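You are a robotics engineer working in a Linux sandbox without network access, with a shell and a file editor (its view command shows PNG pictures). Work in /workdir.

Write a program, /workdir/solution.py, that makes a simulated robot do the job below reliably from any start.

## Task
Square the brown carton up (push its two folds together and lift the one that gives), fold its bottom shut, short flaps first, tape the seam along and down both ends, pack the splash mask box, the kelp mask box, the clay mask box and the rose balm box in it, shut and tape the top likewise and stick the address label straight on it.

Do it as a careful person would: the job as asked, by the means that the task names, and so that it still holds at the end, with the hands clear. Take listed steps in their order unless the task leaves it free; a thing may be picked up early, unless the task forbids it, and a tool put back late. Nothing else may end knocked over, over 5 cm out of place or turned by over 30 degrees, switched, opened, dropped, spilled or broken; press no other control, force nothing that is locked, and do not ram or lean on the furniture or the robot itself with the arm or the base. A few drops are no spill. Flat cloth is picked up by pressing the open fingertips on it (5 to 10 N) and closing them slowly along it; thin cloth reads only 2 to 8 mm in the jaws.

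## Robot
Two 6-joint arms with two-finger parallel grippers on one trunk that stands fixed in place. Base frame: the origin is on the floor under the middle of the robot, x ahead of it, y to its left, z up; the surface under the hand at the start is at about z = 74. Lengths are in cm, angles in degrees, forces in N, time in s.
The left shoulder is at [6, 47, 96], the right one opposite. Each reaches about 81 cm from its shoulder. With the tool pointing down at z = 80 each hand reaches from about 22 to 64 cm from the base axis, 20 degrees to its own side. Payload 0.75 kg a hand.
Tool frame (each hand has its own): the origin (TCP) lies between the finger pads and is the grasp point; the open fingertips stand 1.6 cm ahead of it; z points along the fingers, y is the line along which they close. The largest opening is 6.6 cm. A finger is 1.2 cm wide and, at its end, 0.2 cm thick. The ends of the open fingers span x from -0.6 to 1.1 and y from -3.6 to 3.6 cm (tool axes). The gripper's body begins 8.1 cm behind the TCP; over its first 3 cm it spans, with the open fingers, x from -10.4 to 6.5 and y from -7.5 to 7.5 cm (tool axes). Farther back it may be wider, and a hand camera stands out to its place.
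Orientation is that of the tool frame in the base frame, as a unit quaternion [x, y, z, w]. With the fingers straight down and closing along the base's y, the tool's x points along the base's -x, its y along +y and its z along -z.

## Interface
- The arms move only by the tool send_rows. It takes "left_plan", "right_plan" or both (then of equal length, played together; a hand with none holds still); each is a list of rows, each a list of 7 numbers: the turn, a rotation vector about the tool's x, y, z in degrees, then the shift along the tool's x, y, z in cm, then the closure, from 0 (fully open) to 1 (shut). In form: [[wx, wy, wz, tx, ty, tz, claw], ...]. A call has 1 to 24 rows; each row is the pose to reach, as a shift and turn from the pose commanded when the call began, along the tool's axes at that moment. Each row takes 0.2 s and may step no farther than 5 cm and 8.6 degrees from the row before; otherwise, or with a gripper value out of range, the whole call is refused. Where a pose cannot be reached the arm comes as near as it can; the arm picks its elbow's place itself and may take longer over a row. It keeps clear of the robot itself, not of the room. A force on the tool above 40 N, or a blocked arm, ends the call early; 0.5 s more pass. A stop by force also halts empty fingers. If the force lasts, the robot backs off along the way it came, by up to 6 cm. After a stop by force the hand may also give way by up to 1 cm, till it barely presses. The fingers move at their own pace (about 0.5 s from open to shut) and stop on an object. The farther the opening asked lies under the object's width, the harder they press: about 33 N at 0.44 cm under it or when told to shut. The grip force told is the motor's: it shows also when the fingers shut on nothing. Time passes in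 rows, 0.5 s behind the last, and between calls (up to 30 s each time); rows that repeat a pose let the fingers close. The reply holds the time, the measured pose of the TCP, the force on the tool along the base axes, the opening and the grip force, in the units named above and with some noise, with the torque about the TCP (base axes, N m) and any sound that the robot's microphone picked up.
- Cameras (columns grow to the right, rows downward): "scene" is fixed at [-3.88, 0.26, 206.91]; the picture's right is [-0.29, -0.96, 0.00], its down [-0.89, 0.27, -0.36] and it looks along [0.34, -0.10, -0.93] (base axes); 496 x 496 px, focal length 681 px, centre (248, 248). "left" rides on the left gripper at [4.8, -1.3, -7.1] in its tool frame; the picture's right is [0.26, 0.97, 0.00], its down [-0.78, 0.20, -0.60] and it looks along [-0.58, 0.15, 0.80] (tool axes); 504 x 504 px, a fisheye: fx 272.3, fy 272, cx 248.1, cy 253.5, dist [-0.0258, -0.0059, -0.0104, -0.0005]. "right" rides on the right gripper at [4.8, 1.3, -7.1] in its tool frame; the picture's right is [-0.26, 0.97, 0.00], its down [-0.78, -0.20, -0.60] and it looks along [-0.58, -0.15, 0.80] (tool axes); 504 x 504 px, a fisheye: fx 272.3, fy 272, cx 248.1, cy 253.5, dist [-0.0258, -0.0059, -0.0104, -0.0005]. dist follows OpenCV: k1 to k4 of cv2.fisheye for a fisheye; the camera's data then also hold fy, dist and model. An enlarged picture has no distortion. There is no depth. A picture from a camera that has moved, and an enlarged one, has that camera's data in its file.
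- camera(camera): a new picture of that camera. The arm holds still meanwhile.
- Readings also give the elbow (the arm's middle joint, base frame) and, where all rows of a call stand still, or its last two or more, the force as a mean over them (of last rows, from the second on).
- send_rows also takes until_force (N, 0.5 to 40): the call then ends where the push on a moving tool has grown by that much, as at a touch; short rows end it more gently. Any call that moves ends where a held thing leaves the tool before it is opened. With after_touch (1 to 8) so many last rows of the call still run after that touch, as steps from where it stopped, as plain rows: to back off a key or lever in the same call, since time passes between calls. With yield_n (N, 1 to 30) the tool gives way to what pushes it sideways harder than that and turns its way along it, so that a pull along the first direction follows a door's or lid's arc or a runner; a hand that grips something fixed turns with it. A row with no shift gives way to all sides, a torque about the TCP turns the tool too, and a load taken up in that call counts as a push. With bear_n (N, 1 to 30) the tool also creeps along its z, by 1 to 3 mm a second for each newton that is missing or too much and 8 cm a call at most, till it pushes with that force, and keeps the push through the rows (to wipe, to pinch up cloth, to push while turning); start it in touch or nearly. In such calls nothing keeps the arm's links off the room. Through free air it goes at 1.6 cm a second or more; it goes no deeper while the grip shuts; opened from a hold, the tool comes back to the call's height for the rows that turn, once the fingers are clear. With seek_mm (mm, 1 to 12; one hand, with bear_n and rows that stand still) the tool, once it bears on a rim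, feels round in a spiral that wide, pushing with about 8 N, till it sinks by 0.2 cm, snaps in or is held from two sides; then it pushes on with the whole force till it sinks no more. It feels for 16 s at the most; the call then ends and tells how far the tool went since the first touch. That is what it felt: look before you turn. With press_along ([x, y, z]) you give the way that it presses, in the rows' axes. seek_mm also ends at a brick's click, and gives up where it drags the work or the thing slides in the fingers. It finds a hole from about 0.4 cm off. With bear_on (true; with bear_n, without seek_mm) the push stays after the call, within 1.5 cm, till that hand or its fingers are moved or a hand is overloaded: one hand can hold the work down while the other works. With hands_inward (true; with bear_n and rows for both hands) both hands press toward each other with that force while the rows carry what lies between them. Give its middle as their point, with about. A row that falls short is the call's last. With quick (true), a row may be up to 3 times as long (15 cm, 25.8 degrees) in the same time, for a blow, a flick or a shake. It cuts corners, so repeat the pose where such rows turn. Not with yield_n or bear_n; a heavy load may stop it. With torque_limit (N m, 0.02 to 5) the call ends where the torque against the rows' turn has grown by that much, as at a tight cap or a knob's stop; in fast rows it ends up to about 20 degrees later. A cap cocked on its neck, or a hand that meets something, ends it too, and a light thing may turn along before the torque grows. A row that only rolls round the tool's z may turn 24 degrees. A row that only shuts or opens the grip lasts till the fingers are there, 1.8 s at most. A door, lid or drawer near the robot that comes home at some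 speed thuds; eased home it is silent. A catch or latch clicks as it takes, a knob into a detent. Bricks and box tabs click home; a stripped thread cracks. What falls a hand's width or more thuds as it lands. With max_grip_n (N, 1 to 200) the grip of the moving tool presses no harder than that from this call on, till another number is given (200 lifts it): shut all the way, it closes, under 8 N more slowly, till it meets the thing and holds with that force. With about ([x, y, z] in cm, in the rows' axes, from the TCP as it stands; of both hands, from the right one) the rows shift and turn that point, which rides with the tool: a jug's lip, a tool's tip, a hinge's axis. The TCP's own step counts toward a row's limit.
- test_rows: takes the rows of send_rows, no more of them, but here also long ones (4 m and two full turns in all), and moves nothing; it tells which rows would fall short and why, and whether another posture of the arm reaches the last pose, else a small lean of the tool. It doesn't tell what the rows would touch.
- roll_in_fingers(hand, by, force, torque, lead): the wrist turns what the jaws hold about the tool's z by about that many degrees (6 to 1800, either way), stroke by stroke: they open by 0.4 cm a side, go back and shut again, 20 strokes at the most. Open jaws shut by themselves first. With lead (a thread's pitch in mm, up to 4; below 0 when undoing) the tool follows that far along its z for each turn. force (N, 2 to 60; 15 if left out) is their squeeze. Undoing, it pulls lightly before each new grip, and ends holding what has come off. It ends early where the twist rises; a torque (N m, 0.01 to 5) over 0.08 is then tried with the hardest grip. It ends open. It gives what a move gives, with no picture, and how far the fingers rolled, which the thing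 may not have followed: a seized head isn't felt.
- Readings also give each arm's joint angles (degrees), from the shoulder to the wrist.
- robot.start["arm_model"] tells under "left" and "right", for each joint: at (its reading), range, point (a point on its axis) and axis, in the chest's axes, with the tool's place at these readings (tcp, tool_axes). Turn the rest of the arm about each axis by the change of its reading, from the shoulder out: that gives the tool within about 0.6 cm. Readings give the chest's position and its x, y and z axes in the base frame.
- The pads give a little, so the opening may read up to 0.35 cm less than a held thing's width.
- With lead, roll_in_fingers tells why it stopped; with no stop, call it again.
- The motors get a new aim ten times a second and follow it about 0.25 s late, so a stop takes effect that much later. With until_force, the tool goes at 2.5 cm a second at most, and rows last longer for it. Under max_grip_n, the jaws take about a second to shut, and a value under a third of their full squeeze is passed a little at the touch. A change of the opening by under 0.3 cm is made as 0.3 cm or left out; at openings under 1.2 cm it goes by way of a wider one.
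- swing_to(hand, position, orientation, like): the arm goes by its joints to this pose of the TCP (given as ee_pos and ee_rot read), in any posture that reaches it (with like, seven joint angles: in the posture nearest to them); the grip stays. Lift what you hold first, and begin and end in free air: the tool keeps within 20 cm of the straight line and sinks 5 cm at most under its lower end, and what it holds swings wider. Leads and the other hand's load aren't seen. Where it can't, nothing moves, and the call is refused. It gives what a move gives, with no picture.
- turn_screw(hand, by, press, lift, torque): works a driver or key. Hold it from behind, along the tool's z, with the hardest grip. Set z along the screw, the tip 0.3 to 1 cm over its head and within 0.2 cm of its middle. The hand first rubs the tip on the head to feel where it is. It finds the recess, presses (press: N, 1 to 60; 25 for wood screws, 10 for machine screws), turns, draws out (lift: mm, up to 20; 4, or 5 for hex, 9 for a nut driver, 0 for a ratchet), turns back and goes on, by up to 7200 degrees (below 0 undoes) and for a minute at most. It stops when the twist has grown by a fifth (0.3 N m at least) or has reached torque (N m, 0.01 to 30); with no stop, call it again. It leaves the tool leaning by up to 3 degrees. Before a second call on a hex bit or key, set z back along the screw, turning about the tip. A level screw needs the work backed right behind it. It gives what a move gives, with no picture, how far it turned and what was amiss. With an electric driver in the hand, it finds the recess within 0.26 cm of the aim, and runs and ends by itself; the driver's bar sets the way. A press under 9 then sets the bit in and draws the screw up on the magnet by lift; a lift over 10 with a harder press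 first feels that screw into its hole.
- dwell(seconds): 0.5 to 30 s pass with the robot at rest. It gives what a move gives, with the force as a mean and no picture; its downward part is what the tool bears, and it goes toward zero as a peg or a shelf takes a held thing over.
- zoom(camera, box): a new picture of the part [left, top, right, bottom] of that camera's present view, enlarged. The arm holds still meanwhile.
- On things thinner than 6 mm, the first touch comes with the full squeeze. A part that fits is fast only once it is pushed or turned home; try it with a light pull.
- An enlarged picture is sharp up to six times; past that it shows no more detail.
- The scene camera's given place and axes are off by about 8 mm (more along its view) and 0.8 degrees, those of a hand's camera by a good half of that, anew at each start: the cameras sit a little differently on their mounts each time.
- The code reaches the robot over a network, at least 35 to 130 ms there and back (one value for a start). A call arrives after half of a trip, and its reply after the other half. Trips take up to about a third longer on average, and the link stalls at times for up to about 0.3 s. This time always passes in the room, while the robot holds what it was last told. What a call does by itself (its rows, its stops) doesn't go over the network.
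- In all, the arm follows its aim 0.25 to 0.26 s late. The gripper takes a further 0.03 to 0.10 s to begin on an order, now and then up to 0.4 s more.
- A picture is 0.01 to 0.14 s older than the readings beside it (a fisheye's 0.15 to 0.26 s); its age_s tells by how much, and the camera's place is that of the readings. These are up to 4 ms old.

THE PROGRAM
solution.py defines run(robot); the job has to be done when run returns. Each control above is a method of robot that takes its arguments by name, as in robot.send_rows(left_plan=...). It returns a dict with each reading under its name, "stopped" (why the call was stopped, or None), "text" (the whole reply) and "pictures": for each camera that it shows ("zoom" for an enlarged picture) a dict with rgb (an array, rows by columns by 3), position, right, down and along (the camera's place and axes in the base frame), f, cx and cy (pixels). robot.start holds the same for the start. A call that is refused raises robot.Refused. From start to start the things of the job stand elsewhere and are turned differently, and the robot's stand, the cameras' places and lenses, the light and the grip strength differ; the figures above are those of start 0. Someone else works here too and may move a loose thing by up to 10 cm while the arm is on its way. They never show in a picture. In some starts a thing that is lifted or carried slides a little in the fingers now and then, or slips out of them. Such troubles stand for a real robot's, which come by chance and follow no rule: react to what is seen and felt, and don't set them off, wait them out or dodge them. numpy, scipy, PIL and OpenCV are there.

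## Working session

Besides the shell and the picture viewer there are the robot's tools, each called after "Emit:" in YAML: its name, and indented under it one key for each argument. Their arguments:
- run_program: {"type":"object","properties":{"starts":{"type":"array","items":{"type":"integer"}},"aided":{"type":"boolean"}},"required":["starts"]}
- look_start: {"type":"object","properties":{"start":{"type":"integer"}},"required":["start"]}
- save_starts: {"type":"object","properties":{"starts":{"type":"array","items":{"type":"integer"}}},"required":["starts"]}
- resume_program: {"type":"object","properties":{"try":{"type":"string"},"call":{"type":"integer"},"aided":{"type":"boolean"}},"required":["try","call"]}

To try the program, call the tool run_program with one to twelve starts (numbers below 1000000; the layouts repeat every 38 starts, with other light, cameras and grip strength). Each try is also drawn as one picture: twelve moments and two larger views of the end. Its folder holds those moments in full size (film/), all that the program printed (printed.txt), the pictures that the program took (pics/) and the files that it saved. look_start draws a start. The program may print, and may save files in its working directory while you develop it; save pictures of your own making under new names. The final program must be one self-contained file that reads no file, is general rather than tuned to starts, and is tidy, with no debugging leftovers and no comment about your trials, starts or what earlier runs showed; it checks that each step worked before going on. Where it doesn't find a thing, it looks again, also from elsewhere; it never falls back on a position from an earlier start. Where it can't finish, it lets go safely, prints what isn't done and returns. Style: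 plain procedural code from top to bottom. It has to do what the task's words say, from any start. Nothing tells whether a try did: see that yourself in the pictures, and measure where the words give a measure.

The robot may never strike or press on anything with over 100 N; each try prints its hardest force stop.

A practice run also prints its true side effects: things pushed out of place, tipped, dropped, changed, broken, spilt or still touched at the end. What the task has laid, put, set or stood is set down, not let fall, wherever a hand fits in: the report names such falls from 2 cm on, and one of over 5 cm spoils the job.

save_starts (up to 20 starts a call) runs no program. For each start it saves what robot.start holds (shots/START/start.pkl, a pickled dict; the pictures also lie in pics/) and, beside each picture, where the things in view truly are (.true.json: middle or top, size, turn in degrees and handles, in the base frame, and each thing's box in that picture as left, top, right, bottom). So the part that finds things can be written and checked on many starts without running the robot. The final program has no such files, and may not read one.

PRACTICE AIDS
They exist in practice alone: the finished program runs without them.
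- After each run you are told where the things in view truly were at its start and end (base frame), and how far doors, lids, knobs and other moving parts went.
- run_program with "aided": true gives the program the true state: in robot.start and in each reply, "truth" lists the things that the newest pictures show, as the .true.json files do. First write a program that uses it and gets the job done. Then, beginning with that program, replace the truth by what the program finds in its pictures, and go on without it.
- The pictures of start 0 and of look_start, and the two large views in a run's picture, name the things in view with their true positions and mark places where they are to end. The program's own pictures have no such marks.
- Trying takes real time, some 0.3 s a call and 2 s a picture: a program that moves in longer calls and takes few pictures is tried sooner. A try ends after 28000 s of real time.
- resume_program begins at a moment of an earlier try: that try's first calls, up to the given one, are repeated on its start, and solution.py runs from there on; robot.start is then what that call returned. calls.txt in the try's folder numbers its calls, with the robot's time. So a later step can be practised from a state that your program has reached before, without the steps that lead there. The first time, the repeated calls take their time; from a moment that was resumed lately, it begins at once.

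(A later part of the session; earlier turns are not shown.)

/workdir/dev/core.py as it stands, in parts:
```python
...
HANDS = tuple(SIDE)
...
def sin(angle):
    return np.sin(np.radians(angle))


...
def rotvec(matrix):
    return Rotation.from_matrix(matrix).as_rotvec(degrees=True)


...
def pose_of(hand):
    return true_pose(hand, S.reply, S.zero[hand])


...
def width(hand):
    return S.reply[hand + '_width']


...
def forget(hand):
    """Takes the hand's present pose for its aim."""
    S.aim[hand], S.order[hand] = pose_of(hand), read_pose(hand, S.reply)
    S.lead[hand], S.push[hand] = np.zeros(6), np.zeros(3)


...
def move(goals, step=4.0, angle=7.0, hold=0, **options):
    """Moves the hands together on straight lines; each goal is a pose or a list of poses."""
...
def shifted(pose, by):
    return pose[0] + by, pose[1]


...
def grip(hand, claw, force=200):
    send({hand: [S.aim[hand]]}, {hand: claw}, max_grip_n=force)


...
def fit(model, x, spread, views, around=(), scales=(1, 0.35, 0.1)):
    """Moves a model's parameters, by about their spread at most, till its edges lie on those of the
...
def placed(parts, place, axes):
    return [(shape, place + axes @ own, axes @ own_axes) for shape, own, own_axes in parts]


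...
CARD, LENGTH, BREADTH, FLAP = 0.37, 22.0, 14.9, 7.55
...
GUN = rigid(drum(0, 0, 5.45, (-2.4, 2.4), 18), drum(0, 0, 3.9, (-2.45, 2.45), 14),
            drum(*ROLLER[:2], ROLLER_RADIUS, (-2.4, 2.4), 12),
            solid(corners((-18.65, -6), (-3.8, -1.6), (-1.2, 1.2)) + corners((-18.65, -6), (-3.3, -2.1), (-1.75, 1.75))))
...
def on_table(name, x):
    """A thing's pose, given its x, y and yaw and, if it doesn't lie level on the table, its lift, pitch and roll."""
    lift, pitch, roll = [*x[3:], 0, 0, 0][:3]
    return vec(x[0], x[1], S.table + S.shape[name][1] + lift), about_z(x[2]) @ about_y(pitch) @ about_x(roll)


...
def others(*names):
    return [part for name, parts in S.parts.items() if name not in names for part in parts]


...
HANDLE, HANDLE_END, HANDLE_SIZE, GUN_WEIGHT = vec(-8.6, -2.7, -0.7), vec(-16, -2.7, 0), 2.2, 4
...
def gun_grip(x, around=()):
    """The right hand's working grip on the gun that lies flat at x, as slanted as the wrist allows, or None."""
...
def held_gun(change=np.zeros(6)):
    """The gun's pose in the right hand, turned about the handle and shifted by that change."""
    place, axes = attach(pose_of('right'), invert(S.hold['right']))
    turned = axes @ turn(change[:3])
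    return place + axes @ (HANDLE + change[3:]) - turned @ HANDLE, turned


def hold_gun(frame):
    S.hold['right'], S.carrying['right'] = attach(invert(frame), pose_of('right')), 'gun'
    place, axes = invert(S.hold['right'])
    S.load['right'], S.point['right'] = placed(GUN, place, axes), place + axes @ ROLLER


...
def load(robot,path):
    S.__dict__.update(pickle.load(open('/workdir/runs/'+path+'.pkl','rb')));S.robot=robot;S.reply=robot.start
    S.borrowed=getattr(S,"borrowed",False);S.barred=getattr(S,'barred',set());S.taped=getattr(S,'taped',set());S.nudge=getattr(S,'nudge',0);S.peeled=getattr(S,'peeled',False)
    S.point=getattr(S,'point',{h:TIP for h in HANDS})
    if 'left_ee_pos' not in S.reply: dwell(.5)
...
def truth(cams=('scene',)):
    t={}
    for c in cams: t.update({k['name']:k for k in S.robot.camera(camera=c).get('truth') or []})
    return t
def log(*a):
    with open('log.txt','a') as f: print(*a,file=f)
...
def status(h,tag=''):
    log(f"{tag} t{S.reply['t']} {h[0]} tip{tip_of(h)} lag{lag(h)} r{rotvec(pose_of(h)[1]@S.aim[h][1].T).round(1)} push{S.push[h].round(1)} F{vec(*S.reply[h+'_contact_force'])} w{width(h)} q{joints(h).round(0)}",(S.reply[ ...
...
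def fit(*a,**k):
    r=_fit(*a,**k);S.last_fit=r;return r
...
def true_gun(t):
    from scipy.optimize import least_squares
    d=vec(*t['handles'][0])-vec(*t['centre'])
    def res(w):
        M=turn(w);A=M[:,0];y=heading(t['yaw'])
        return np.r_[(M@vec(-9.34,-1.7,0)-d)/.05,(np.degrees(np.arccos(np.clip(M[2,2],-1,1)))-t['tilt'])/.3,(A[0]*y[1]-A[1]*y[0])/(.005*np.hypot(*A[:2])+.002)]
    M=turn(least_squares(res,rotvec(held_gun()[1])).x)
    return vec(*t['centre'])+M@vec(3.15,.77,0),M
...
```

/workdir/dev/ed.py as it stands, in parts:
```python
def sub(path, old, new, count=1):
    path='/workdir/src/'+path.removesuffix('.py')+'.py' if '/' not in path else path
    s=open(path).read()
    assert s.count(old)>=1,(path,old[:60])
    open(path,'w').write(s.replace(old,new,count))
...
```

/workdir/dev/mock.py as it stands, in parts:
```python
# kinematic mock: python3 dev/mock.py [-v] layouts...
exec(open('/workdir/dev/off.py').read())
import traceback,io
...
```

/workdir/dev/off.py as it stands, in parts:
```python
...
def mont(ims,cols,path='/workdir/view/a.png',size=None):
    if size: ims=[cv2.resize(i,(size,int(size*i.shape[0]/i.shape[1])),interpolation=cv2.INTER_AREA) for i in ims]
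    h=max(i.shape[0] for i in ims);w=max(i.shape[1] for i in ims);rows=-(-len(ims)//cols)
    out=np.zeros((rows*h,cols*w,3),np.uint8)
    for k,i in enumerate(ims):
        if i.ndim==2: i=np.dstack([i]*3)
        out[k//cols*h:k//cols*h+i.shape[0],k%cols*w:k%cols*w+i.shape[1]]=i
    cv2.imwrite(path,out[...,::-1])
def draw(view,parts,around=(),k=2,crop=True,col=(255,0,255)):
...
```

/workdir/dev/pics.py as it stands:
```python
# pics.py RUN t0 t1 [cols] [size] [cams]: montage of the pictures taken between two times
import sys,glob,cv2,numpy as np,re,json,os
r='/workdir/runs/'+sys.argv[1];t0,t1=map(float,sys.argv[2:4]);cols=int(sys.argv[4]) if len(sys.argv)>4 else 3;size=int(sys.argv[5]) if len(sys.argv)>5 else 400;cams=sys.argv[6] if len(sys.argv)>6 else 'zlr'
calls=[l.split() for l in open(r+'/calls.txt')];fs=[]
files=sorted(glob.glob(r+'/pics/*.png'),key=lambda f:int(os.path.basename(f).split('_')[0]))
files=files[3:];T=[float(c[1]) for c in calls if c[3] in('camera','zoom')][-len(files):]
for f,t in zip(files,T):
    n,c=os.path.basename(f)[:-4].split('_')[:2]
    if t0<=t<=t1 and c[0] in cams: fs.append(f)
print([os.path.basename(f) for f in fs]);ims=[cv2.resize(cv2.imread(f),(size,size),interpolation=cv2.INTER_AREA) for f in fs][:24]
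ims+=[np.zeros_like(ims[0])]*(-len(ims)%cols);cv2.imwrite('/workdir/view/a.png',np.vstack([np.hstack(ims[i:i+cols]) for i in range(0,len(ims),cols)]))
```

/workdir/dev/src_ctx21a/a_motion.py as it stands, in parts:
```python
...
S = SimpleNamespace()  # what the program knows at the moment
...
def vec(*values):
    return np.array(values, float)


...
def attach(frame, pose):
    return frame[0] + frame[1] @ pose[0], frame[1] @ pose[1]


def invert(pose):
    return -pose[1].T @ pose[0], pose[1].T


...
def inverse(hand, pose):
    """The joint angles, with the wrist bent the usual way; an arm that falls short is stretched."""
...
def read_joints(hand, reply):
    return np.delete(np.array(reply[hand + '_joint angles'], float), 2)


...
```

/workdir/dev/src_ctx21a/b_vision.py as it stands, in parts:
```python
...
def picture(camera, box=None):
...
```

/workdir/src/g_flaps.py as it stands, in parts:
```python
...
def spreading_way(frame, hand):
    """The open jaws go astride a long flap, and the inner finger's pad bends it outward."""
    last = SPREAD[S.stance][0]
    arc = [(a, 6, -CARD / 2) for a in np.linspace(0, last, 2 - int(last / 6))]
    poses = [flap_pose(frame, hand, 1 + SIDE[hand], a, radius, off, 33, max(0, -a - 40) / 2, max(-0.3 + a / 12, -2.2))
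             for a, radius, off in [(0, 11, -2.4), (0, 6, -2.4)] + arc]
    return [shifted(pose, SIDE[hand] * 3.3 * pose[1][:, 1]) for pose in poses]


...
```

Emit:
resume_program:
  try: "146_start248"
  call: 333
  aided: true

```text
start 248: the program ran to its end; ended at 557 s after 86 calls; force stops 0; side effects: none; picture: runs/147_start248/film.png
truly, at the start (base frame, cm): brown carton middle [54.2, -19.6, 74.2], turned -81.0 degrees; splash mask box middle [34.8, 6.1, 76.3], turned 108.0 degrees; brown carton inside top [49.3, -20.4, 81.8], turned -81.0 degrees; kelp mask box middle [51.7, 7.5, 75.8], turned -4.0 degrees; clay mask box middle [45.9, 19.2, 76.3], turned -11.0 degrees; rose balm box middle [32.6, 21.9, 75.6], turned -93.0 degrees; address label middle [59.3, 20.0, 81.5], turned -81.0 degrees; brown carton left bottom flap middle [44.7, -17.6, 74.8], turned to 0.0 degrees (shut 90.0, open 0.0); brown carton front bottom flap middle [44.9, -21.1, 74.2], turned to 0.0 degrees (shut 90.0, open 0.0); brown carton back bottom flap middle [47.4, -35.9, 75.1], turned to 0.0 degrees (shut 90.0, open 0.0); bamboo tray middle [47.7, 65.2, 75.5], turned -90.0 degrees; kelp oil vial middle [34.7, 49.2, 76.8], turned -90.0 degrees; brown carton left wall middle [53.6, -16.1, 74.8], turned to 2.0 degrees (shut 90.0, open 0.0); brown carton back wall middle [56.7, -34.4, 75.1], turned to 178.0 degrees (shut 90.0, open 0.0); pink massage stone middle [48.2, 46.8, 78.5], turned -90.0 degrees; white clay brush middle [54.5, 46.7, 81.0], turned -90.0 degrees
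truly, at the end (base frame, cm): brown carton middle [34.6, -17.1, 87.1], turned -31.0 degrees; splash mask box middle [29.6, -24.3, 76.3], turned -91.0 degrees; brown carton inside top [38.6, -10.6, 92.1], turned -31.0 degrees; kelp mask box middle [44.8, 28.0, 75.8], turned -180.0 degrees; clay mask box middle [30.7, -39.7, 76.3], turned 89.0 degrees; rose balm box middle [32.6, 21.9, 75.6], turned -93.0 degrees; address label middle [59.3, 20.0, 81.5], turned -81.0 degrees; brown carton front bottom flap middle [33.9, -18.2, 96.3], turned to -18.8 degrees (shut 90.0, open 0.0); brown carton left bottom flap middle [29.3, -4.9, 96.1], turned to -1.4 degrees (shut 90.0, open 0.0); brown carton back bottom flap middle [44.2, -2.9, 96.1], turned to -28.6 degrees (shut 90.0, open 0.0); brown carton left wall middle [29.4, -4.9, 87.1], turned to 87.1 degrees (shut 90.0, open 0.0); brown carton right bottom flap middle [48.4, -16.6, 96.1], turned to 0.0 degrees (shut 90.0, open 0.0); brown carton back wall middle [43.2, -4.4, 87.1], turned to 92.9 degrees (shut 90.0, open 0.0); brown carton front top flap middle [34.6, -17.0, 77.8], turned to 1.7 degrees (shut 90.0, open 0.0); brown carton left top flap middle [29.4, -4.9, 78.2], turned to 0.0 degrees (shut 90.0, open 0.0); brown carton right wall middle [48.4, -16.6, 87.1], turned to 87.1 degrees (shut 90.0, open 0.0)
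truly, parts that move: brown carton left bottom flap turns from 90 (shut) to 0 (open) degrees: 0 at the start, -1.4 to 0 on the way, -1.4 at the end; brown carton front bottom flap turns from 90 (shut) to 0 (open) degrees: 0 at the start, -37.8 to 0.1 on the way, -18.8 at the end; brown carton back bottom flap turns from 90 (shut) to 0 (open) degrees: 0 at the start, -53.3 to 0.3 on the way, -28.6 at the end; brown carton left wall turns from 90 (shut) to 0 (open) degrees: 2 at the start, 2 to 135 on the way, 87.1 at the end; brown carton back wall turns from 90 (shut) to 0 (open) degrees: 178 at the start, 45 to 178 on the way, 92.9 at the end; brown carton left top flap turns from 90 (shut) to 0 (open) degrees: 0 at the start, 0 to 0 on the way, 0 at the end; brown carton front top flap turns from 90 (shut) to 0 (open) degrees: 0 at the start, -0.2 to 1.9 on the way, 1.7 at the end; brown carton back top flap turns from 90 (shut) to 0 (open) degrees: 0 at the start, -0.4 to 0.8 on the way, -0.4 at the end
```

```bash
cd /workdir; cut -c1-190 runs/147_start248/log.txt; python3 dev/pics.py 147_start248 520 548 5 330 l
```

```text
== 3 fold its bottom shut 477.8 cpu 0
pinched t494.2 l tip[ 38.87 -13.78  89.66] lag[ 0.05 -0.06  0.01] r[ 0.3 -0.1  0.4] push[0. 0. 0.] F[ 0.3 -0.8 -0.1] w0.24 q[  68.   49.   84. -153.   44.   74.] 
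down t504.2 l tip[41.33 -2.72 96.76] lag[-0.06  0.03 -0.61] r[-0.6 -0.3  0. ] push[0. 0. 0.] F[0.  0.7 4.9] w0.24 q[ 66.  26.  89. -74.  36.  94.] 
 504.2 C[36.8, -17.4, 87.4]y-25t90 kw=93 lw=87 rw=87
see 516.4 [ 39.15  -9.75 -21.86] corner 90.9 [-1. -4. -0.  2.] 0.48
   true 516.4 C[36.4, -16.9, 87.1]y-22t90 kw=93 lw=87
crease spreading_way ['4.4', '3.2']
l tip[ 0.4 10.5 11.6] lag[-0.1  0.2 -0.1] push[-0.2  0.2  0.3] r tip[ -0.2 -10.7  11.5] lag[-0.1 -0.   0. ] push[0.2 0.1 0.4]
     530.7 C[36.4, -16.9, 87.1]y-22t90 kw=93 lw=87 rw=87
l tip[ 0.5 10.7 11.6] lag[ 0.2  0.7 -0. ] push[-1.   0.9  0.2] r tip[ -0.7 -11.4  11.5] lag[-0.1  0.  -0. ] push[-0.1 -0.2  0.4]
     531.7 C[35.9, -17.0, 87.1]y-24t90 fbf=-3 kbf=-3 kw=93 lw=87 rw=87
l tip[ 0.8 11.  11.6] lag[ 0.5  1.  -0.1] push[-1.1  2.   0.1] r tip[ -1.1 -11.8  11.5] lag[-0.1 -0.2 -0. ] push[-0.3 -0.2  0.4]
     532.6 C[35.5, -17.0, 87.1]y-26t90 fbf=-6 kbf=-6 kw=93 lw=87 rw=87
l tip[ 1.  11.3 11.6] lag[ 0.7  1.2 -0.2] push[-0.5  3.3 -0.4] r tip[ -1.6 -12.3  11.4] lag[-0.1 -0.2 -0.1] push[-1.  -1.1  0.2]
     533.8 C[35.1, -16.8, 87.1]y-28t90 fbf=-11 kbf=-11 kw=93 lw=87 rw=87
l tip[ 1.6 11.6 11.4] lag[ 0.6  1.5 -0.3] push[ 0.8  4.7 -1.2] r tip[ -2.1 -12.8  11.3] lag[-0.1 -0.3 -0.1] push[-1.5 -2.3  0. ]
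     534.9 C[34.7, -16.8, 87.1]y-31t90 fbf=-16 kbf=-16 kw=94 lw=86 rw=86
l tip[ 1.9 13.  10.8] lag[0.3 0.6 0.1] push[ 0.8  7.1 -1.9] r tip[ -2.4 -13.4  11.1] lag[ 0.2 -0.2 -0.2] push[-2.1 -3.4 -0.5]
     535.9 C[34.6, -16.7, 87.1]y-32t90 fbf=-22 kbf=-32 kw=94 lw=86 rw=86
l tip[ 2.2 13.9 10.6] lag[0.  0.2 0. ] push[ 0.8  8.1 -1.7] r tip[ -2.4 -13.9  10.8] lag[ 0.2 -0.2 -0.2] push[-1.9 -4.1 -1.4]
     536.9 C[34.6, -16.6, 87.1]y-32t90 fbf=-30 kbf=-41 kw=94 lw=86 rw=86
l tip[ 2.7 15.6 10.6] lag[-0.5 -0.9 -0.3] push[ 0.6  8.6 -1.5] r tip[ -2.5 -14.4  10.5] lag[ 0.3 -0.2 -0.3] push[-1.5 -4.8 -2.2]
     538.0 C[34.6, -16.7, 87.1]y-32t90 fbf=-36 kbf=-52 kw=93 lw=87 rw=87
l tip[ 2.6 15.7 10.4] lag[-0.4 -1.1 -0.2] push[ 0.   7.3 -2.3] r tip[ -2.4 -14.6  10.4] lag[ 0.2 -0.1 -0.2] push[-0.9 -5.2 -3.3]
     539.0 C[34.6, -16.8, 87.1]y-32t90 fbf=-37 kbf=-53 kw=93 lw=87 rw=87
bent t539.0 l tip[47.43  3.88 97.42] lag[-0.78 -0.85 -0.15] r[-0.  -0.1  0.6] push[ 2.7  6.8 -2.3] F[-0.7 -5.6  2.2] w6.61 q[ 52.  29.  68. -20.  55.  38.] 
 t539.0 r tip[ 31.46 -22.39  97.44] lag[ 0.2  -0.14 -0.17] r[ 0.5 -0.5  1.1] push[-2.8 -4.5 -3.3] F[1.9 6.4 4.8] w6.61 q[29. 14. 92. 25. 95. 47.] 
 539.0 C[34.7, -16.8, 87.1]y-32t90 fbf=-37 kbf=-53 kw=93 lw=87 rw=87
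see 555.3 [ 38.9  -10.66 -31.32] corner 87.1 [-20.  -1. -28.  -1.] 0.59
   true 555.3 C[34.6, -17.1, 87.1]y-31t90 fbf=-19 ftf=2 kbf=-29 kw=93 lw=87 rw=87
['415_left.png', '419_left.png', '423_left.png', '427_left.png', '431_left.png', '435_left.png', '439_left.png', '443_left.png', '447_left.png']
```

View /workdir/view/a.png

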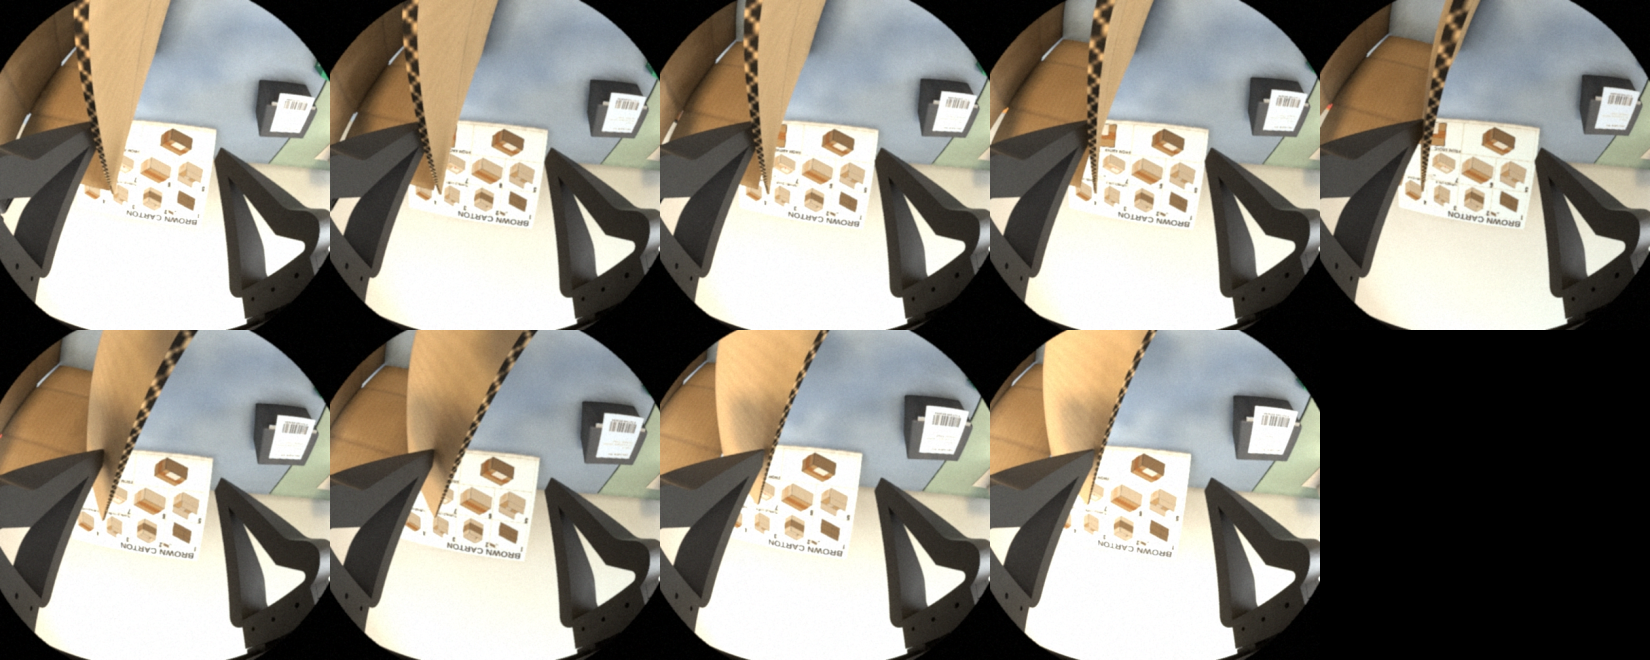

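```bash
cd /workdir; sed -n 1,75p src/b_vision.py; cat runs/143_start247/pics/513_right.json; ls runs/143_start247 runs/146_start247; ls runs/*/s5.pkl | tail -8; sed -n 1,30p dev/off.py
```

```text
# ---------------------------------------------------------------- solids

def solid(points):
    """The convex hull of some points: its corners, its faces' planes and short pieces of its edges,
    each with its middle, half its length and the normals of its two faces."""
    points = np.array(points, float)
    hull, pieces = ConvexHull(points), []
    for i, others in enumerate(hull.neighbors):
        for j in others:
            faces = hull.equations[[i, j], :3]
            if i < j and faces[0] @ faces[1] < 0.9999:
                a, b = points[np.intersect1d(hull.simplices[i], hull.simplices[j])]
                n = round(norm(b - a) / 2.4 + 0.1)
                pieces += [(a + (b - a) * (k + 0.5) / n, (b - a) / 2 / n, *faces) for k in range(n)]
    pieces, middle = np.array(pieces).reshape(-1, 4, 3), points.mean(0)
    return SimpleNamespace(corners=points, planes=np.unique(hull.equations.round(5), axis=0), pieces=pieces,
                           points=np.vstack([points, pieces[:, 0]]), middle=middle,
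                           radius=np.linalg.norm(points - middle, axis=1).max())


def corners(xs, ys, zs):
    return [(x, y, z) for x in xs for y in ys for z in zs]


def block(xs, ys, zs):
    return solid(corners(xs, ys, zs))


def drum(x, y, radius, zs, sides=20):
    return solid([(x + radius * cos(a), y + radius * sin(a), z)
                  for a in np.arange(sides) * 360 / sides for z in zs])


def first_hit(parts, origin, rays):
    """How far each ray goes till it meets one of the parts, each a solid with its place and axes."""
    hit = np.full(len(rays), np.inf)
    for shape, place, axes in parts:
        height = shape.planes[:, :3] @ (axes.T @ (origin - place)) + shape.planes[:, 3]
        slope = rays @ (axes @ shape.planes[:, :3].T) + 1e-12
        t = -height / slope
        enter, leave = np.where(slope < 0, t, -np.inf).max(1), np.where(slope > 0, t, np.inf).min(1)
        hit = np.where((enter < leave) & (enter > 0), np.minimum(hit, enter), hit)
    return hit


FINGER = {s: solid(corners((-0.8, 1.3), (-0.2 * s, 0.5 * s), (1.8,))
                   + corners((-2.9, 2.9), (-0.2 * s, 3.6 * s), (-4,))
                   + corners((-3.2, 3.2), (-0.2 * s, 4.4 * s), (-8,))) for s in (1, -1)}
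PALM = [block((-3.5, 3.5), (-7.5, 7.5), (-11, -7.6)), block((-10.4, -3), (-2.6, 2.6), (-13.5, -8)),
        block((-3.5, 3.5), (-3.5, 3.5), (-23, -11)), block((3.5, 6.5), (-3, 3), (-9.5, -7))]
LINK = block((-4.5, 4.5), (-4.5, 4.5), (-3, 33))


def hand_parts(pose, opening):
    place, axes = pose
    return [(FINGER[s], place + axes[:, 1] * s * opening / 2, axes) for s in (1, -1)] \
        + [(shape, place, axes) for shape in PALM]


def links(hand, q):
    _, joint_axes, points = chain(hand, q)
    return [(LINK, a, jaws(b - a, joint_axes[1])) for a, b in (points[1:3], points[2:4])]


def arm_parts(camera, reply):
    """The arms as that camera sees them."""
    parts = []
    for hand in HANDS:
        q = read_joints(hand, reply) + S.zero[hand]
        parts += hand_parts(forward(hand, q), reply[hand + '_width'])[:-1 if hand == camera else None]
        parts += links(hand, q)
    return parts


{"position": [55.39, -29.7, 116.1], "right": [-0.6697, 0.6446, 0.3687], "down": [0.406, -0.0979, 0.9086], "along": [0.6219, 0.7582, -0.1961], "f": 272.3, "cx": 248.1, "cy": 253.5, "fy": 272.0, "dist": [-0.0258, -0.0059, -0.0104, -0.0005], "model": "fisheye", "age_s": 0.184}runs/143_start247:
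calls.txt
film
film.png
pics
printed.txt
solution.py

runs/146_start247:
calls.txt
film
film.png
log.txt
pics
printed.txt
s0.pkl
s1.pkl
s2.pkl
s3.pkl
s4.pkl
solution.py
runs/134_start161/s5.pkl
runs/134_start162/s5.pkl
runs/134_start165/s5.pkl
runs/134_start180/s5.pkl
runs/134_start185/s5.pkl
runs/134_start186/s5.pkl
runs/134_start187/s5.pkl
runs/134_start188/s5.pkl
# offline helpers
import sys,glob,pickle,time
exec(''.join(open(f).read() for f in sorted(glob.glob('/workdir/src/*.py'))))
np.set_printoptions(precision=2,suppress=True,linewidth=170)
def case(run):
    st=pickle.load(open(f'/workdir/runs/{run}/state.pkl','rb'));S.__dict__.update(st);S.table=TABLE;S.parts={};S.spot={}
    views,t=pickle.load(open(f'/workdir/runs/{run}/views.pkl','rb'))
    return [prepare(v) for v in views],t
def mont(ims,cols,path='/workdir/view/a.png',size=None):
    if size: ims=[cv2.resize(i,(size,int(size*i.shape[0]/i.shape[1])),interpolation=cv2.INTER_AREA) for i in ims]
    h=max(i.shape[0] for i in ims);w=max(i.shape[1] for i in ims);rows=-(-len(ims)//cols)
    out=np.zeros((rows*h,cols*w,3),np.uint8)
    for k,i in enumerate(ims):
        if i.ndim==2: i=np.dstack([i]*3)
        out[k//cols*h:k//cols*h+i.shape[0],k%cols*w:k%cols*w+i.shape[1]]=i
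    cv2.imwrite(path,out[...,::-1])
def draw(view,parts,around=(),k=2,crop=True,col=(255,0,255)):
    im=cv2.resize(view.rgb,None,fx=k,fy=k,interpolation=cv2.INTER_CUBIC);P=outline(parts)
    ok=facing(view,P,list(parts)+list(around))&in_sight(view,P[:,0],project(view,P[:,0]))
    a=project(view,P[:,0]-.5*P[:,1])*k-.5;b=project(view,P[:,0]+.5*P[:,1])*k-.5
    for p,q in zip(a[ok],b[ok]): cv2.line(im,tuple((p*8).astype(int)),tuple((q*8).astype(int)),col,1,cv2.LINE_AA,3)
    if crop and ok.any():
        lo=a[ok].min(0);hi=a[ok].max(0);c=(lo+hi)/2;h=(hi-lo).max()/2*1.15+8
        M=np.array([[1,0,h-c[0]],[0,1,h-c[1]]]);im=cv2.warpAffine(im,M.round(),(int(2*h),)*2)
    return im
RUNS=['068_start%d'%s for s in (9,12,17,19,36,20,29,24)];R70=['070_start%d'%s for s in (24,48,41,72)]
import json
def truth0(s):
    t={}
    for f in glob.glob(f'/workdir/shots/{s%38}/pics/000_*.true.json'): t.update({k['name']:k for k in json.load(open(f))['things']})
```

```bash
cd /workdir; sed -n '/^def prepare/,/^def sample/p' src/b_vision.py | head -70; grep -n "def picture" -A22 src/b_vision.py; grep -n "def make_view\|def view" -A20 src/b_vision.py | head -40; ls runs/146_start247/pics | awk -F_ '$1>500' | grep png | tr '\n' ' '
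```

```text
def prepare(view):
    """Works out where the picture was taken from and where the arms hide the room."""
    view.origin, view.axes = place_camera(view, S.zero.get(view.camera), S.mount[view.camera])
    height, breadth = view.rgb.shape[:2]
    grid = np.stack(np.meshgrid(np.arange(2, breadth, 4), np.arange(2, height, 4)), -1)
    depth = first_hit(arm_parts(view.camera, view.reply), view.origin, rays_of(view, grid.reshape(-1, 2)))
    depth = np.minimum(depth, 1000).reshape(grid.shape[:2]).astype(np.float32)
    if view.dist is not None:
        depth[np.linalg.norm(grid - view.centre, axis=-1) > 272] = 0
    view.depth = cv2.erode(depth, np.ones((3, 3), np.uint8))
    view.tone = cv2.GaussianBlur(np.log(view.rgb.astype(np.float32) + 30), (0, 0), 0.7)
    return view


def picture(camera, box=None):
    if box is None:
        data = S.robot.camera(camera=camera)['pictures'][camera]
    else:
        data = S.robot.zoom(camera=camera, box=[int(round(v)) for v in box])['pictures']['zoom']
    axes = Rotation.from_matrix(np.column_stack([data['right'], data['down'], data['along']])).as_matrix()
    return prepare(SimpleNamespace(
        camera=camera, rgb=np.array(data['rgb']), told=(vec(*data['position']), axes),
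        reply={key: value for key, value in S.reply.items() if key.startswith(HANDS)},
        focal=vec(data['f'], data.get('fy') or data['f']), centre=vec(data['cx'], data['cy']),
        dist=data['dist'] if data.get('model') == 'fisheye' else None))


def overview(middle, radius):
    """An enlarged picture of that part of the room from the scene camera."""
    size = S.scene.rgb.shape[0]
    half = min(radius * S.scene.focal[0] / norm(middle - S.scene.origin), size / 2 - 1)
    spot = np.clip(project(S.scene, middle), half, size - half)
    return picture('scene', [*(spot - half), *(spot + half)])


def bulge(view, angle):
    return 1 + sum(k * angle ** (2 * i + 2) for i, k in enumerate(view.dist))


def project(view, points):
    q = (points - view.origin) @ view.axes
    if view.dist is None:
        return view.centre + view.focal * q[..., :2] / np.maximum(q[..., 2:], 1e-3)
    radius = np.linalg.norm(q[..., :2], axis=-1, keepdims=True) + 1e-9
    angle = np.minimum(np.arctan2(radius, q[..., 2:]), 1.35)
    return view.centre + view.focal * q[..., :2] / radius * angle * bulge(view, angle)


def rays_of(view, pixels):
    q = (pixels - view.centre) / view.focal
    if view.dist is None:
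        return unit(np.column_stack([q, np.ones(len(q))])) @ view.axes.T
    angle = radius = np.linalg.norm(q, axis=-1, keepdims=True) + 1e-9
    for _ in range(8):
        angle = np.minimum(radius / bulge(view, angle), 1.35)
    return np.hstack([q / radius * np.sin(angle), np.cos(angle)]) @ view.axes.T


def sample(image, pixels):
102:def picture(camera, box=None):
103-    if box is None:
104-        data = S.robot.camera(camera=camera)['pictures'][camera]
105-    else:
106-        data = S.robot.zoom(camera=camera, box=[int(round(v)) for v in box])['pictures']['zoom']
107-    axes = Rotation.from_matrix(np.column_stack([data['right'], data['down'], data['along']])).as_matrix()
108-    return prepare(SimpleNamespace(
109-        camera=camera, rgb=np.array(data['rgb']), told=(vec(*data['position']), axes),
110-        reply={key: value for key, value in S.reply.items() if key.startswith(HANDS)},
111-        focal=vec(data['f'], data.get('fy') or data['f']), centre=vec(data['cx'], data['cy']),
112-        dist=data['dist'] if data.get('model') == 'fisheye' else None))
113-
114-
115-def overview(middle, radius):
116-    """An enlarged picture of that part of the room from the scene camera."""
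117-    size = S.scene.rgb.shape[0]
118-    half = min(radius * S.scene.focal[0] / norm(middle - S.scene.origin), size / 2 - 1)
119-    spot = np.clip(project(S.scene, middle), half, size - half)
120-    return picture('scene', [*(spot - half), *(spot + half)])
121-
122-
123-def bulge(view, angle):
124-    return 1 + sum(k * angle ** (2 * i + 2) for i, k in enumerate(view.dist))
512_scene.png 522_zoom.png 523_left.png 524_right.png 525_scene.png 550_scene.png 560_zoom.png 561_left.png 562_right.png 563_scene.png 570_zoom.png 571_right.png 597_scene.png 598_scene.png 599_right.png 600_left.png 602_zoom.png 603_left.png 604_right.png 606_scene.png 607_right.png 608_left.png 613_scene.png 614_right.png 615_left.png 619_scene.png 620_right.png 621_left.png 626_scene.png 627_right.png 628_left.png 630_scene.png 631_right.png 632_left.png 634_scene.png 635_right.png 636_left.png 641_scene.png 642_right.png 643_left.png 654_scene.png 655_right.png 656_left.png 658_scene.png 659_right.png 660_left.png 662_scene.png 663_right.png 664_left.png 668_scene.png 669_right.png 670_left.png 673_scene.png 674_right.png 675_left.png 684_scene.png 685_right.png 686_left.png 700_zoom.png 701_right.png 708_zoom.png 709_left.png 710_right.png 711_scene.png 
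```

```bash
cd /workdir; grep -n "def read_joints\|def read_pose\|def pose_of\|def joints\|def place_camera" -A7 src/a_motion.py src/b_vision.py | cut -d- -f3- | cut -c1-150; cat > /tmp/g247.py <<'E'
import json,sys
exec(open('/workdir/dev/off.py').read())
def views_of(run,n,wl=6.5,wr=2.18):
    d={c:json.load(open(f'/workdir/runs/{run}/pics/{n+k:03d}_{c}.json')) for k,c in enumerate(('zoom','left','right'))}
    reply={}
    for h,s,w in (('left',-1,wl),('right',1,wr)):
        M=Rotation.from_matrix(np.array([[-.26*s,.97,0],[-.78,-.2*s,-.6],[-.58,-.15*s,.8]]).T).as_matrix()
        A=Rotation.from_matrix(np.column_stack([d[h]['right'],d[h]['down'],d[h]['along']])).as_matrix()@M.T
        p=vec(*d[h]['position'])-A@vec(4.8,1.3*s,-7.1)
        reply.update({h+'_ee_pos':p,h+'_ee_rot':Rotation.from_matrix(A).as_quat(),h+'_width':w,h+'_joint angles':np.insert(inverse(h,(p,A)),2,0)})
    S.reply=reply
    S.robot=SimpleNamespace(camera=lambda camera:{'pictures':{camera:data(camera)}},zoom=lambda camera,box:{'pictures':{'zoom':data('zoom')}})
    def data(c):
        k=('zoom','left','right').index(c);return dict(d[c],rgb=cv2.imread(f'/workdir/runs/{run}/pics/{n+k:03d}_{c}.png')[...,::-1].copy())
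    return [picture('scene',[0,0,1,1]),picture('left'),picture('right')]
def nominal():
    pose=gun_grip(S.spot['gun']);S.hold['right']=attach(invert(on_table('gun',S.spot['gun'])),pose)
    droop=44-np.degrees(np.arccos(-S.hold['right'][1][2,2]));hold_gun(held_gun(vec(0,droop,0,0,0,0)));return droop
E
cat > /tmp/g2.py <<'E'
exec(open('/tmp/g247.py').read())
ims=[]
for run,n in (('146_start247',602),('143_start247',511),('143_start247',711)):
    S.__dict__.update(pickle.load(open('/workdir/runs/146_start247/s3.pkl','rb')))
    V=views_of(run,n);print(run,n,'droop',nominal());S.parts.pop('gun',None)
    R=[fit(lambda x: placed(GUN,*held_gun(x)),(0,d,0,0,0,0),(3,4,3,.4,.1,.3),V,others()) for d in range(-45,31,5)]
    R.sort(key=lambda r:-r[1])
    for x,s in R[:3]: print('  ',x,'%.2f'%s)
    R=[fit(lambda x: placed(GUN,*held_gun(x)),(0,d,0,a,0,b),(3,4,3,.6,.1,.5),V,others()) for d in range(-25,16,10) for a in (-1.5,0,1.5,3) for b in (-1,0,1.5)]
    R.sort(key=lambda r:-r[1])
    for x,s in R[:3]: print('  w',x,'%.2f'%s)
    ims+=[cv2.resize(draw(v,placed(GUN,*held_gun(R[0][0]))),(450,450)) for v in V]
mont(ims,3)
E
time python3 /tmp/g2.py
```

```text
src/a_motion.py:190:def read_joints(hand, reply):
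    return np.delete(np.array(reply[hand + '_joint angles'], float), 2)


src/a_motion.py:194:def read_pose(hand, reply):
    return vec(*reply[hand + '_ee_pos']), Rotation.from_quat(reply[hand + '_ee_rot']).as_matrix()


def true_pose(hand, reply, zero):
    """Where the tool is, given the joints' zero errors."""
    q = read_joints(hand, reply)
    (p, axes), (p0, axes0), (p1, axes1) = read_pose(hand, reply), forward(hand, q), forward(hand, q + zero)

src/a_motion.py:205:def joints(hand):
    return read_joints(hand, S.reply) + S.zero[hand]


src/a_motion.py:209:def pose_of(hand):
    return true_pose(hand, S.reply, S.zero[hand])


def tip_of(hand):
    place, axes = pose_of(hand)
    return place + axes @ TIP


src/b_vision.py:78:def place_camera(view, zero, mount):
    """The camera's true place and axes, given the errors of the joints and of its mount."""
    if view.camera == 'scene':
        return view.told[0] + mount[:3], turn(mount[3:]) @ view.told[1]
    place, axes = read_pose(view.camera, view.reply)
    true_place, true_axes = true_pose(view.camera, view.reply, zero)
    return (true_place + true_axes @ (axes.T @ (view.told[0] - place) + mount[:3]),
            true_axes @ turn(mount[3:]) @ axes.T @ view.told[1])
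146_start247 602 droop 14.000000000000007
   [-0.72  4.05  0.4   0.06 -0.06  0.66] 0.67
   [-0.8   4.01  0.16  0.05 -0.02  0.66] 0.67
   [-0.84  3.98  0.17  0.05 -0.02  0.66] 0.66
  w [-0.74  4.11  0.44  0.04 -0.06  0.68] 0.68
  w [-0.83  4.02  0.11  0.04 -0.02  0.67] 0.67
  w [-0.84  3.96  0.14  0.05 -0.02  0.66] 0.67
143_start247 511 droop 14.000000000000007
   [ 1.91 26.88 -0.41 -0.25  0.07 -0.56] 0.33
   [ 4.38 27.93 -0.65  0.02  0.12 -0.34] 0.32
   [-0.27 27.89  0.21  0.3  -0.02 -0.41] 0.32
  w [-0.05 13.66 -0.78 -0.62  0.   -2.72] 0.58
  w [-0.25 13.73 -1.28 -0.62  0.11 -2.7 ] 0.57
  w [-1.8  23.53 -0.75 -0.3   0.04 -1.03] 0.35
143_start247 711 droop 14.000000000000007
   [ 0.17 26.03 -0.63  0.06  0.08 -0.56] 0.35
   [ 0.51 27.33 -0.21 -0.05  0.02 -0.26] 0.34
   [ 0.38 25.64 -0.03 -0.28  0.01 -0.53] 0.34
  w [-0.44 12.4  -1.25 -0.78  0.1  -2.72] 0.60
  w [-1.73 24.81  0.06 -0.39 -0.02 -0.68] 0.37
  w [-2.68 19.86  2.74  0.35 -0.08 -1.9 ] 0.36
real	0m11.604s
user	0m11.334s
sys	0m0.146s
```

View /workdir/view/a.png

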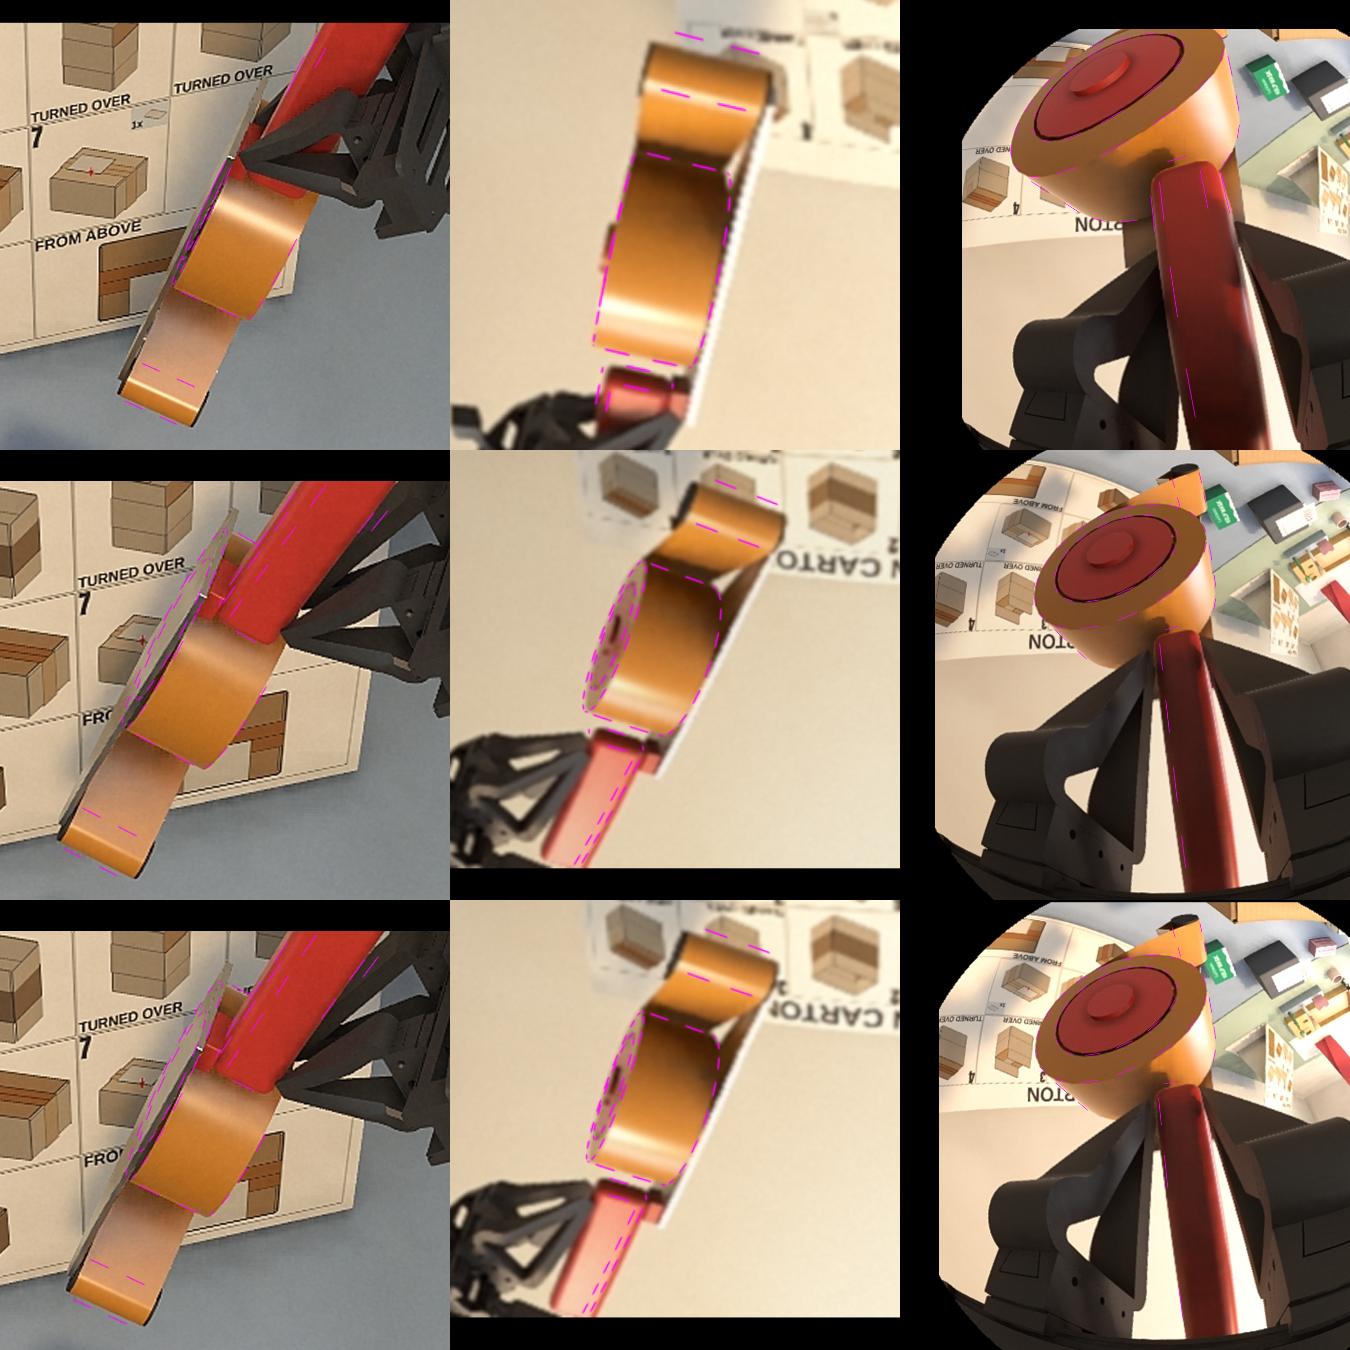

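```bash
cd /workdir; cut -c1-60 runs/143_start247/pics/486_right.json; echo; cut -c1-60 runs/146_start247/pics/571_right.json; echo; awk '$2>826 && $2<848' runs/146_start247/calls.txt | tr '\n' ';'; echo; awk '$2>900 && $2<1130' runs/143_start247/calls.txt | awk '{printf "%s %s %s;",$1,$2,substr($4,1,1)}' | cut -c1-2500
python3 - <<'E'
exec(open('/workdir/dev/ed.py').read())
sub('g_flaps',"arc = [(a, 6, -CARD / 2) for","arc = [(a, 5, -CARD / 2) for")
sub('g_flaps',"[(0, 11, -2.4), (0, 6, -2.4)]","[(0, 11, -2.4), (0, 5, -2.4)]")
E
grep -n "2.4)" src/g_flaps.py
dev/mk.sh <<'E'
def seat(tag):
    t=truth(('scene','right'))
    c,M=true_gun(t['red tape gun']);p,A=held_gun()
    log(tag,'TRUE gun',c,'change',rotvec(A.T@M).round(1),(A.T@(c+M@HANDLE-p)-HANDLE).round(2),'w',width('right'),S.reply.get('right_finger_force'));status('right')
def run(robot):
    load(robot,'146_start247/s3')
    for h in HANDS: forget(h)
    S.claw['right']=1
    pose=gun_grip(S.spot['gun'],others('gun'));log('aim',pose[0],pose_of('right')[0],rotvec(pose[1]@pose_of('right')[1].T))
    pose=pose_of('right')
    hold_gun(on_table('gun', S.spot['gun']));seat('gripped')
    droop = 44 - np.degrees(np.arccos(-S.hold['right'][1][2, 2]))
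    move({'right': shifted(pose, 21 * sin(droop) * Z)}, step=1.5, pushes={'right': GUN_WEIGHT / 2 * Z})
    hold_gun(held_gun(vec(0, droop, 0, 0, 0, 0)));seat('drooped %d'%droop)
    grip('right', 1);seat('firm')
    move({'right': shifted(pose, 16 * Z)}, step=2, pushes={'right': GUN_WEIGHT * Z});seat('up')
E
```

```text
{"position": [44.51, -51.89, 94.15], "right": [0.2337, -0.95

{"position": [44.42, -51.85, 94.58], "right": [0.2421, -0.95

525 827.1 s send_rows;526 828.1 s dwell;527 828.2 s zoom;528 828.3 s camera;529 829.2 s send_rows;530 830.1 s send_rows;531 831.0 s send_rows;532 831.8 s send_rows;533 833.1 s send_rows;534 836.1 s send_rows;535 838.0 s send_rows;536 838.8 s send_rows;537 840.5 s send_rows;538 846.0 s send_rows;539 847.5 s send_rows;
555 900.1 d;556 900.1 c;557 905.4 s;558 906.4 d;559 906.5 c;560 911.8 s;561 912.5 s;562 913.3 s;563 913.4 z;564 914.2 s;565 916.9 s;566 918.0 d;567 918.0 c;568 920.9 s;569 921.9 d;570 922.0 c;571 927.2 s;572 928.3 d;573 928.4 c;574 931.8 s;575 932.5 s;576 933.3 s;577 933.4 z;578 934.2 s;579 936.0 s;580 937.0 d;581 937.1 c;582 940.5 s;583 941.5 d;584 941.6 c;585 946.9 s;586 947.9 d;587 948.0 c;588 950.8 s;589 981.6 s;590 982.5 s;591 985.9 s;592 987.0 d;593 987.0 z;594 987.1 c;595 988.8 s;596 989.6 s;597 990.3 s;598 991.1 s;599 993.1 s;600 997.0 s;601 999.8 s;602 1005.2 s;603 1006.8 s;604 1008.1 s;605 1013.6 s;606 1015.8 s;607 1017.4 s;608 1018.7 s;609 1019.5 s;610 1022.9 s;611 1023.0 z;612 1024.0 s;613 1026.2 s;614 1027.2 d;615 1027.3 c;616 1030.1 s;617 1031.1 d;618 1031.2 c;619 1035.6 s;620 1036.7 d;621 1036.7 c;622 1040.2 s;623 1066.8 s;624 1067.6 s;625 1072.9 s;626 1074.0 d;627 1074.0 z;628 1074.1 c;629 1075.0 s;630 1075.7 s;631 1076.5 s;632 1077.9 s;633 1078.6 s;634 1079.4 s;635 1080.2 s;636 1083.3 s;637 1084.8 s;638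 1085.6 s;639 1087.3 s;640 1092.8 s;641 1094.3 s;642 1095.1 s;643 1100.3 s;644 1101.1 s;645 1101.8 s;646 1102.7 s;647 1103.5 s;648 1104.2 s;649 1105.0 s;650 1105.7 s;651 1106.5 s;652 1107.3 s;653 1108.0 s;654 1109.2 s;655 1110.2 d;656 1110.3 z;657 1110.4 c;658 1110.5 c;659 1113.8 s;660 1114.6 s;661 1115.4 s;662 1116.3 s;663 1117.8 s;664 1118.6 s;665 1119.4 s;666 1120.3 s;667 1121.5 s;668 1122.7 s;669 1123.8 s;670 1124.9 d;671 1125.0 z;672 1125.0 c;673 1125.1 c;674 1126.8 s;675 1127.6 s;676 1128.4 s;677 1129.4 s;
24:             for a, radius, off in [(0, 11, -2.4), (0, 5, -2.4)] + arc]
```

Emit:
resume_program:
  try: "143_start247"
  call: 511
  aided: true

```text
start 247: the program ran to its end; ended at 807 s after 11 calls; force stops 0; side effects: order gun is still touched; picture: runs/148_start247/film.png
truly, at the start (base frame, cm): brown carton middle [34.6, -9.3, 74.2], turned -66.0 degrees; splash mask box middle [33.9, 9.0, 76.3], turned 12.0 degrees; brown carton inside top [30.0, -11.3, 81.8], turned -66.0 degrees; kelp mask box middle [63.2, 16.5, 75.8], turned -105.0 degrees; clay mask box middle [31.2, 17.9, 76.3], turned 22.0 degrees; rose balm box middle [34.2, 29.3, 75.6], turned -23.0 degrees; address label middle [48.0, 25.5, 81.5], turned -96.0 degrees; label feeder middle [50.6, 25.2, 77.7], turned -96.0 degrees; brown carton left wall middle [33.1, -6.1, 74.8], turned to 2.0 degrees (shut 90.0, open 0.0); brown carton left bottom flap middle [24.9, -9.8, 74.8], turned to 0.0 degrees (shut 90.0, open 0.0); brown carton front bottom flap middle [26.0, -13.1, 74.2], turned to 0.0 degrees (shut 90.0, open 0.0); brown carton left top flap middle [41.3, -2.4, 74.8], turned to 0.0 degrees (shut 90.0, open 0.0); brown carton front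 top flap middle [43.1, -5.5, 74.2], turned to 0.0 degrees (shut 90.0, open 0.0); brown carton back wall middle [40.7, -23.0, 75.1], turned to 178.0 degrees (shut 90.0, open 0.0); brown carton back bottom flap middle [32.1, -26.8, 75.1], turned to 0.0 degrees (shut 90.0, open 0.0); brown carton back top flap middle [49.2, -19.1, 75.1], turned to 0.0 degrees (shut 90.0, open 0.0)
truly, at the end (base frame, cm): brown carton middle [35.3, -16.4, 87.1], turned -32.0 degrees; splash mask box middle [25.8, -44.4, 76.3], turned 89.0 degrees; brown carton inside top [39.4, -9.9, 92.1], turned -32.0 degrees; kelp mask box middle [61.0, 12.7, 75.8], turned -107.0 degrees; clay mask box middle [25.8, 21.3, 76.3], turned 59.0 degrees; rose balm box middle [34.2, 29.3, 75.6], turned -23.0 degrees; address label middle [48.0, 25.5, 81.5], turned -96.0 degrees; red tape gun middle [48.5, -47.5, 91.4], turned 28.0 degrees; white clay brush middle [49.5, 51.7, 81.0], turned -90.0 degrees; pink massage stone middle [43.2, 51.8, 78.5], turned -90.0 degrees; kelp oil vial middle [29.7, 54.2, 76.8], turned -90.0 degrees; jade face roller middle [55.1, 51.8, 80.8], turned -90.0 degrees; small pink bowl middle [33.2, 46.7, 75.8], turned -90.0 degrees; brown carton right wall middle [48.9, -15.9, 87.1], turned to 89.2 degrees (shut 90.0, open 0.0); drying stand middle [48.7, 51.7, 75.5], turned -90.0 degrees; brown carton right bottom flap middle [45.7, -13.8, 92.3], turned to 90.7 degrees (shut 90.0, open 0.0)
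truly, parts that move: brown carton left wall turns from 90 (shut) to 0 (open) degrees: 2 at the start, 2 to 135 on the way, 89.2 at the end; brown carton left bottom flap turns from 90 (shut) to 0 (open) degrees: 0 at the start, -1.4 to 148.8 on the way, 89.8 at the end; brown carton front bottom flap turns from 90 (shut) to 0 (open) degrees: 0 at the start, -36.4 to 90.5 on the way, 53.4 at the end; brown carton left top flap turns from 90 (shut) to 0 (open) degrees: 0 at the start, 0 to 0 on the way, 0 at the end; brown carton front top flap turns from 90 (shut) to 0 (open) degrees: 0 at the start, -0.2 to 6.1 on the way, -0 at the end; brown carton back wall turns from 90 (shut) to 0 (open) degrees: 178 at the start, 45 to 178 on the way, 90.8 at the end; brown carton back bottom flap turns from 90 (shut) to 0 (open) degrees: 0 at the start, -46.9 to 90.5 on the way, 53.4 at the end; brown carton back top flap turns from 90 (shut) to 0 (open) degrees: 0 at the start, -1.4 to 2.4 on the way, 2.1 at the end
```

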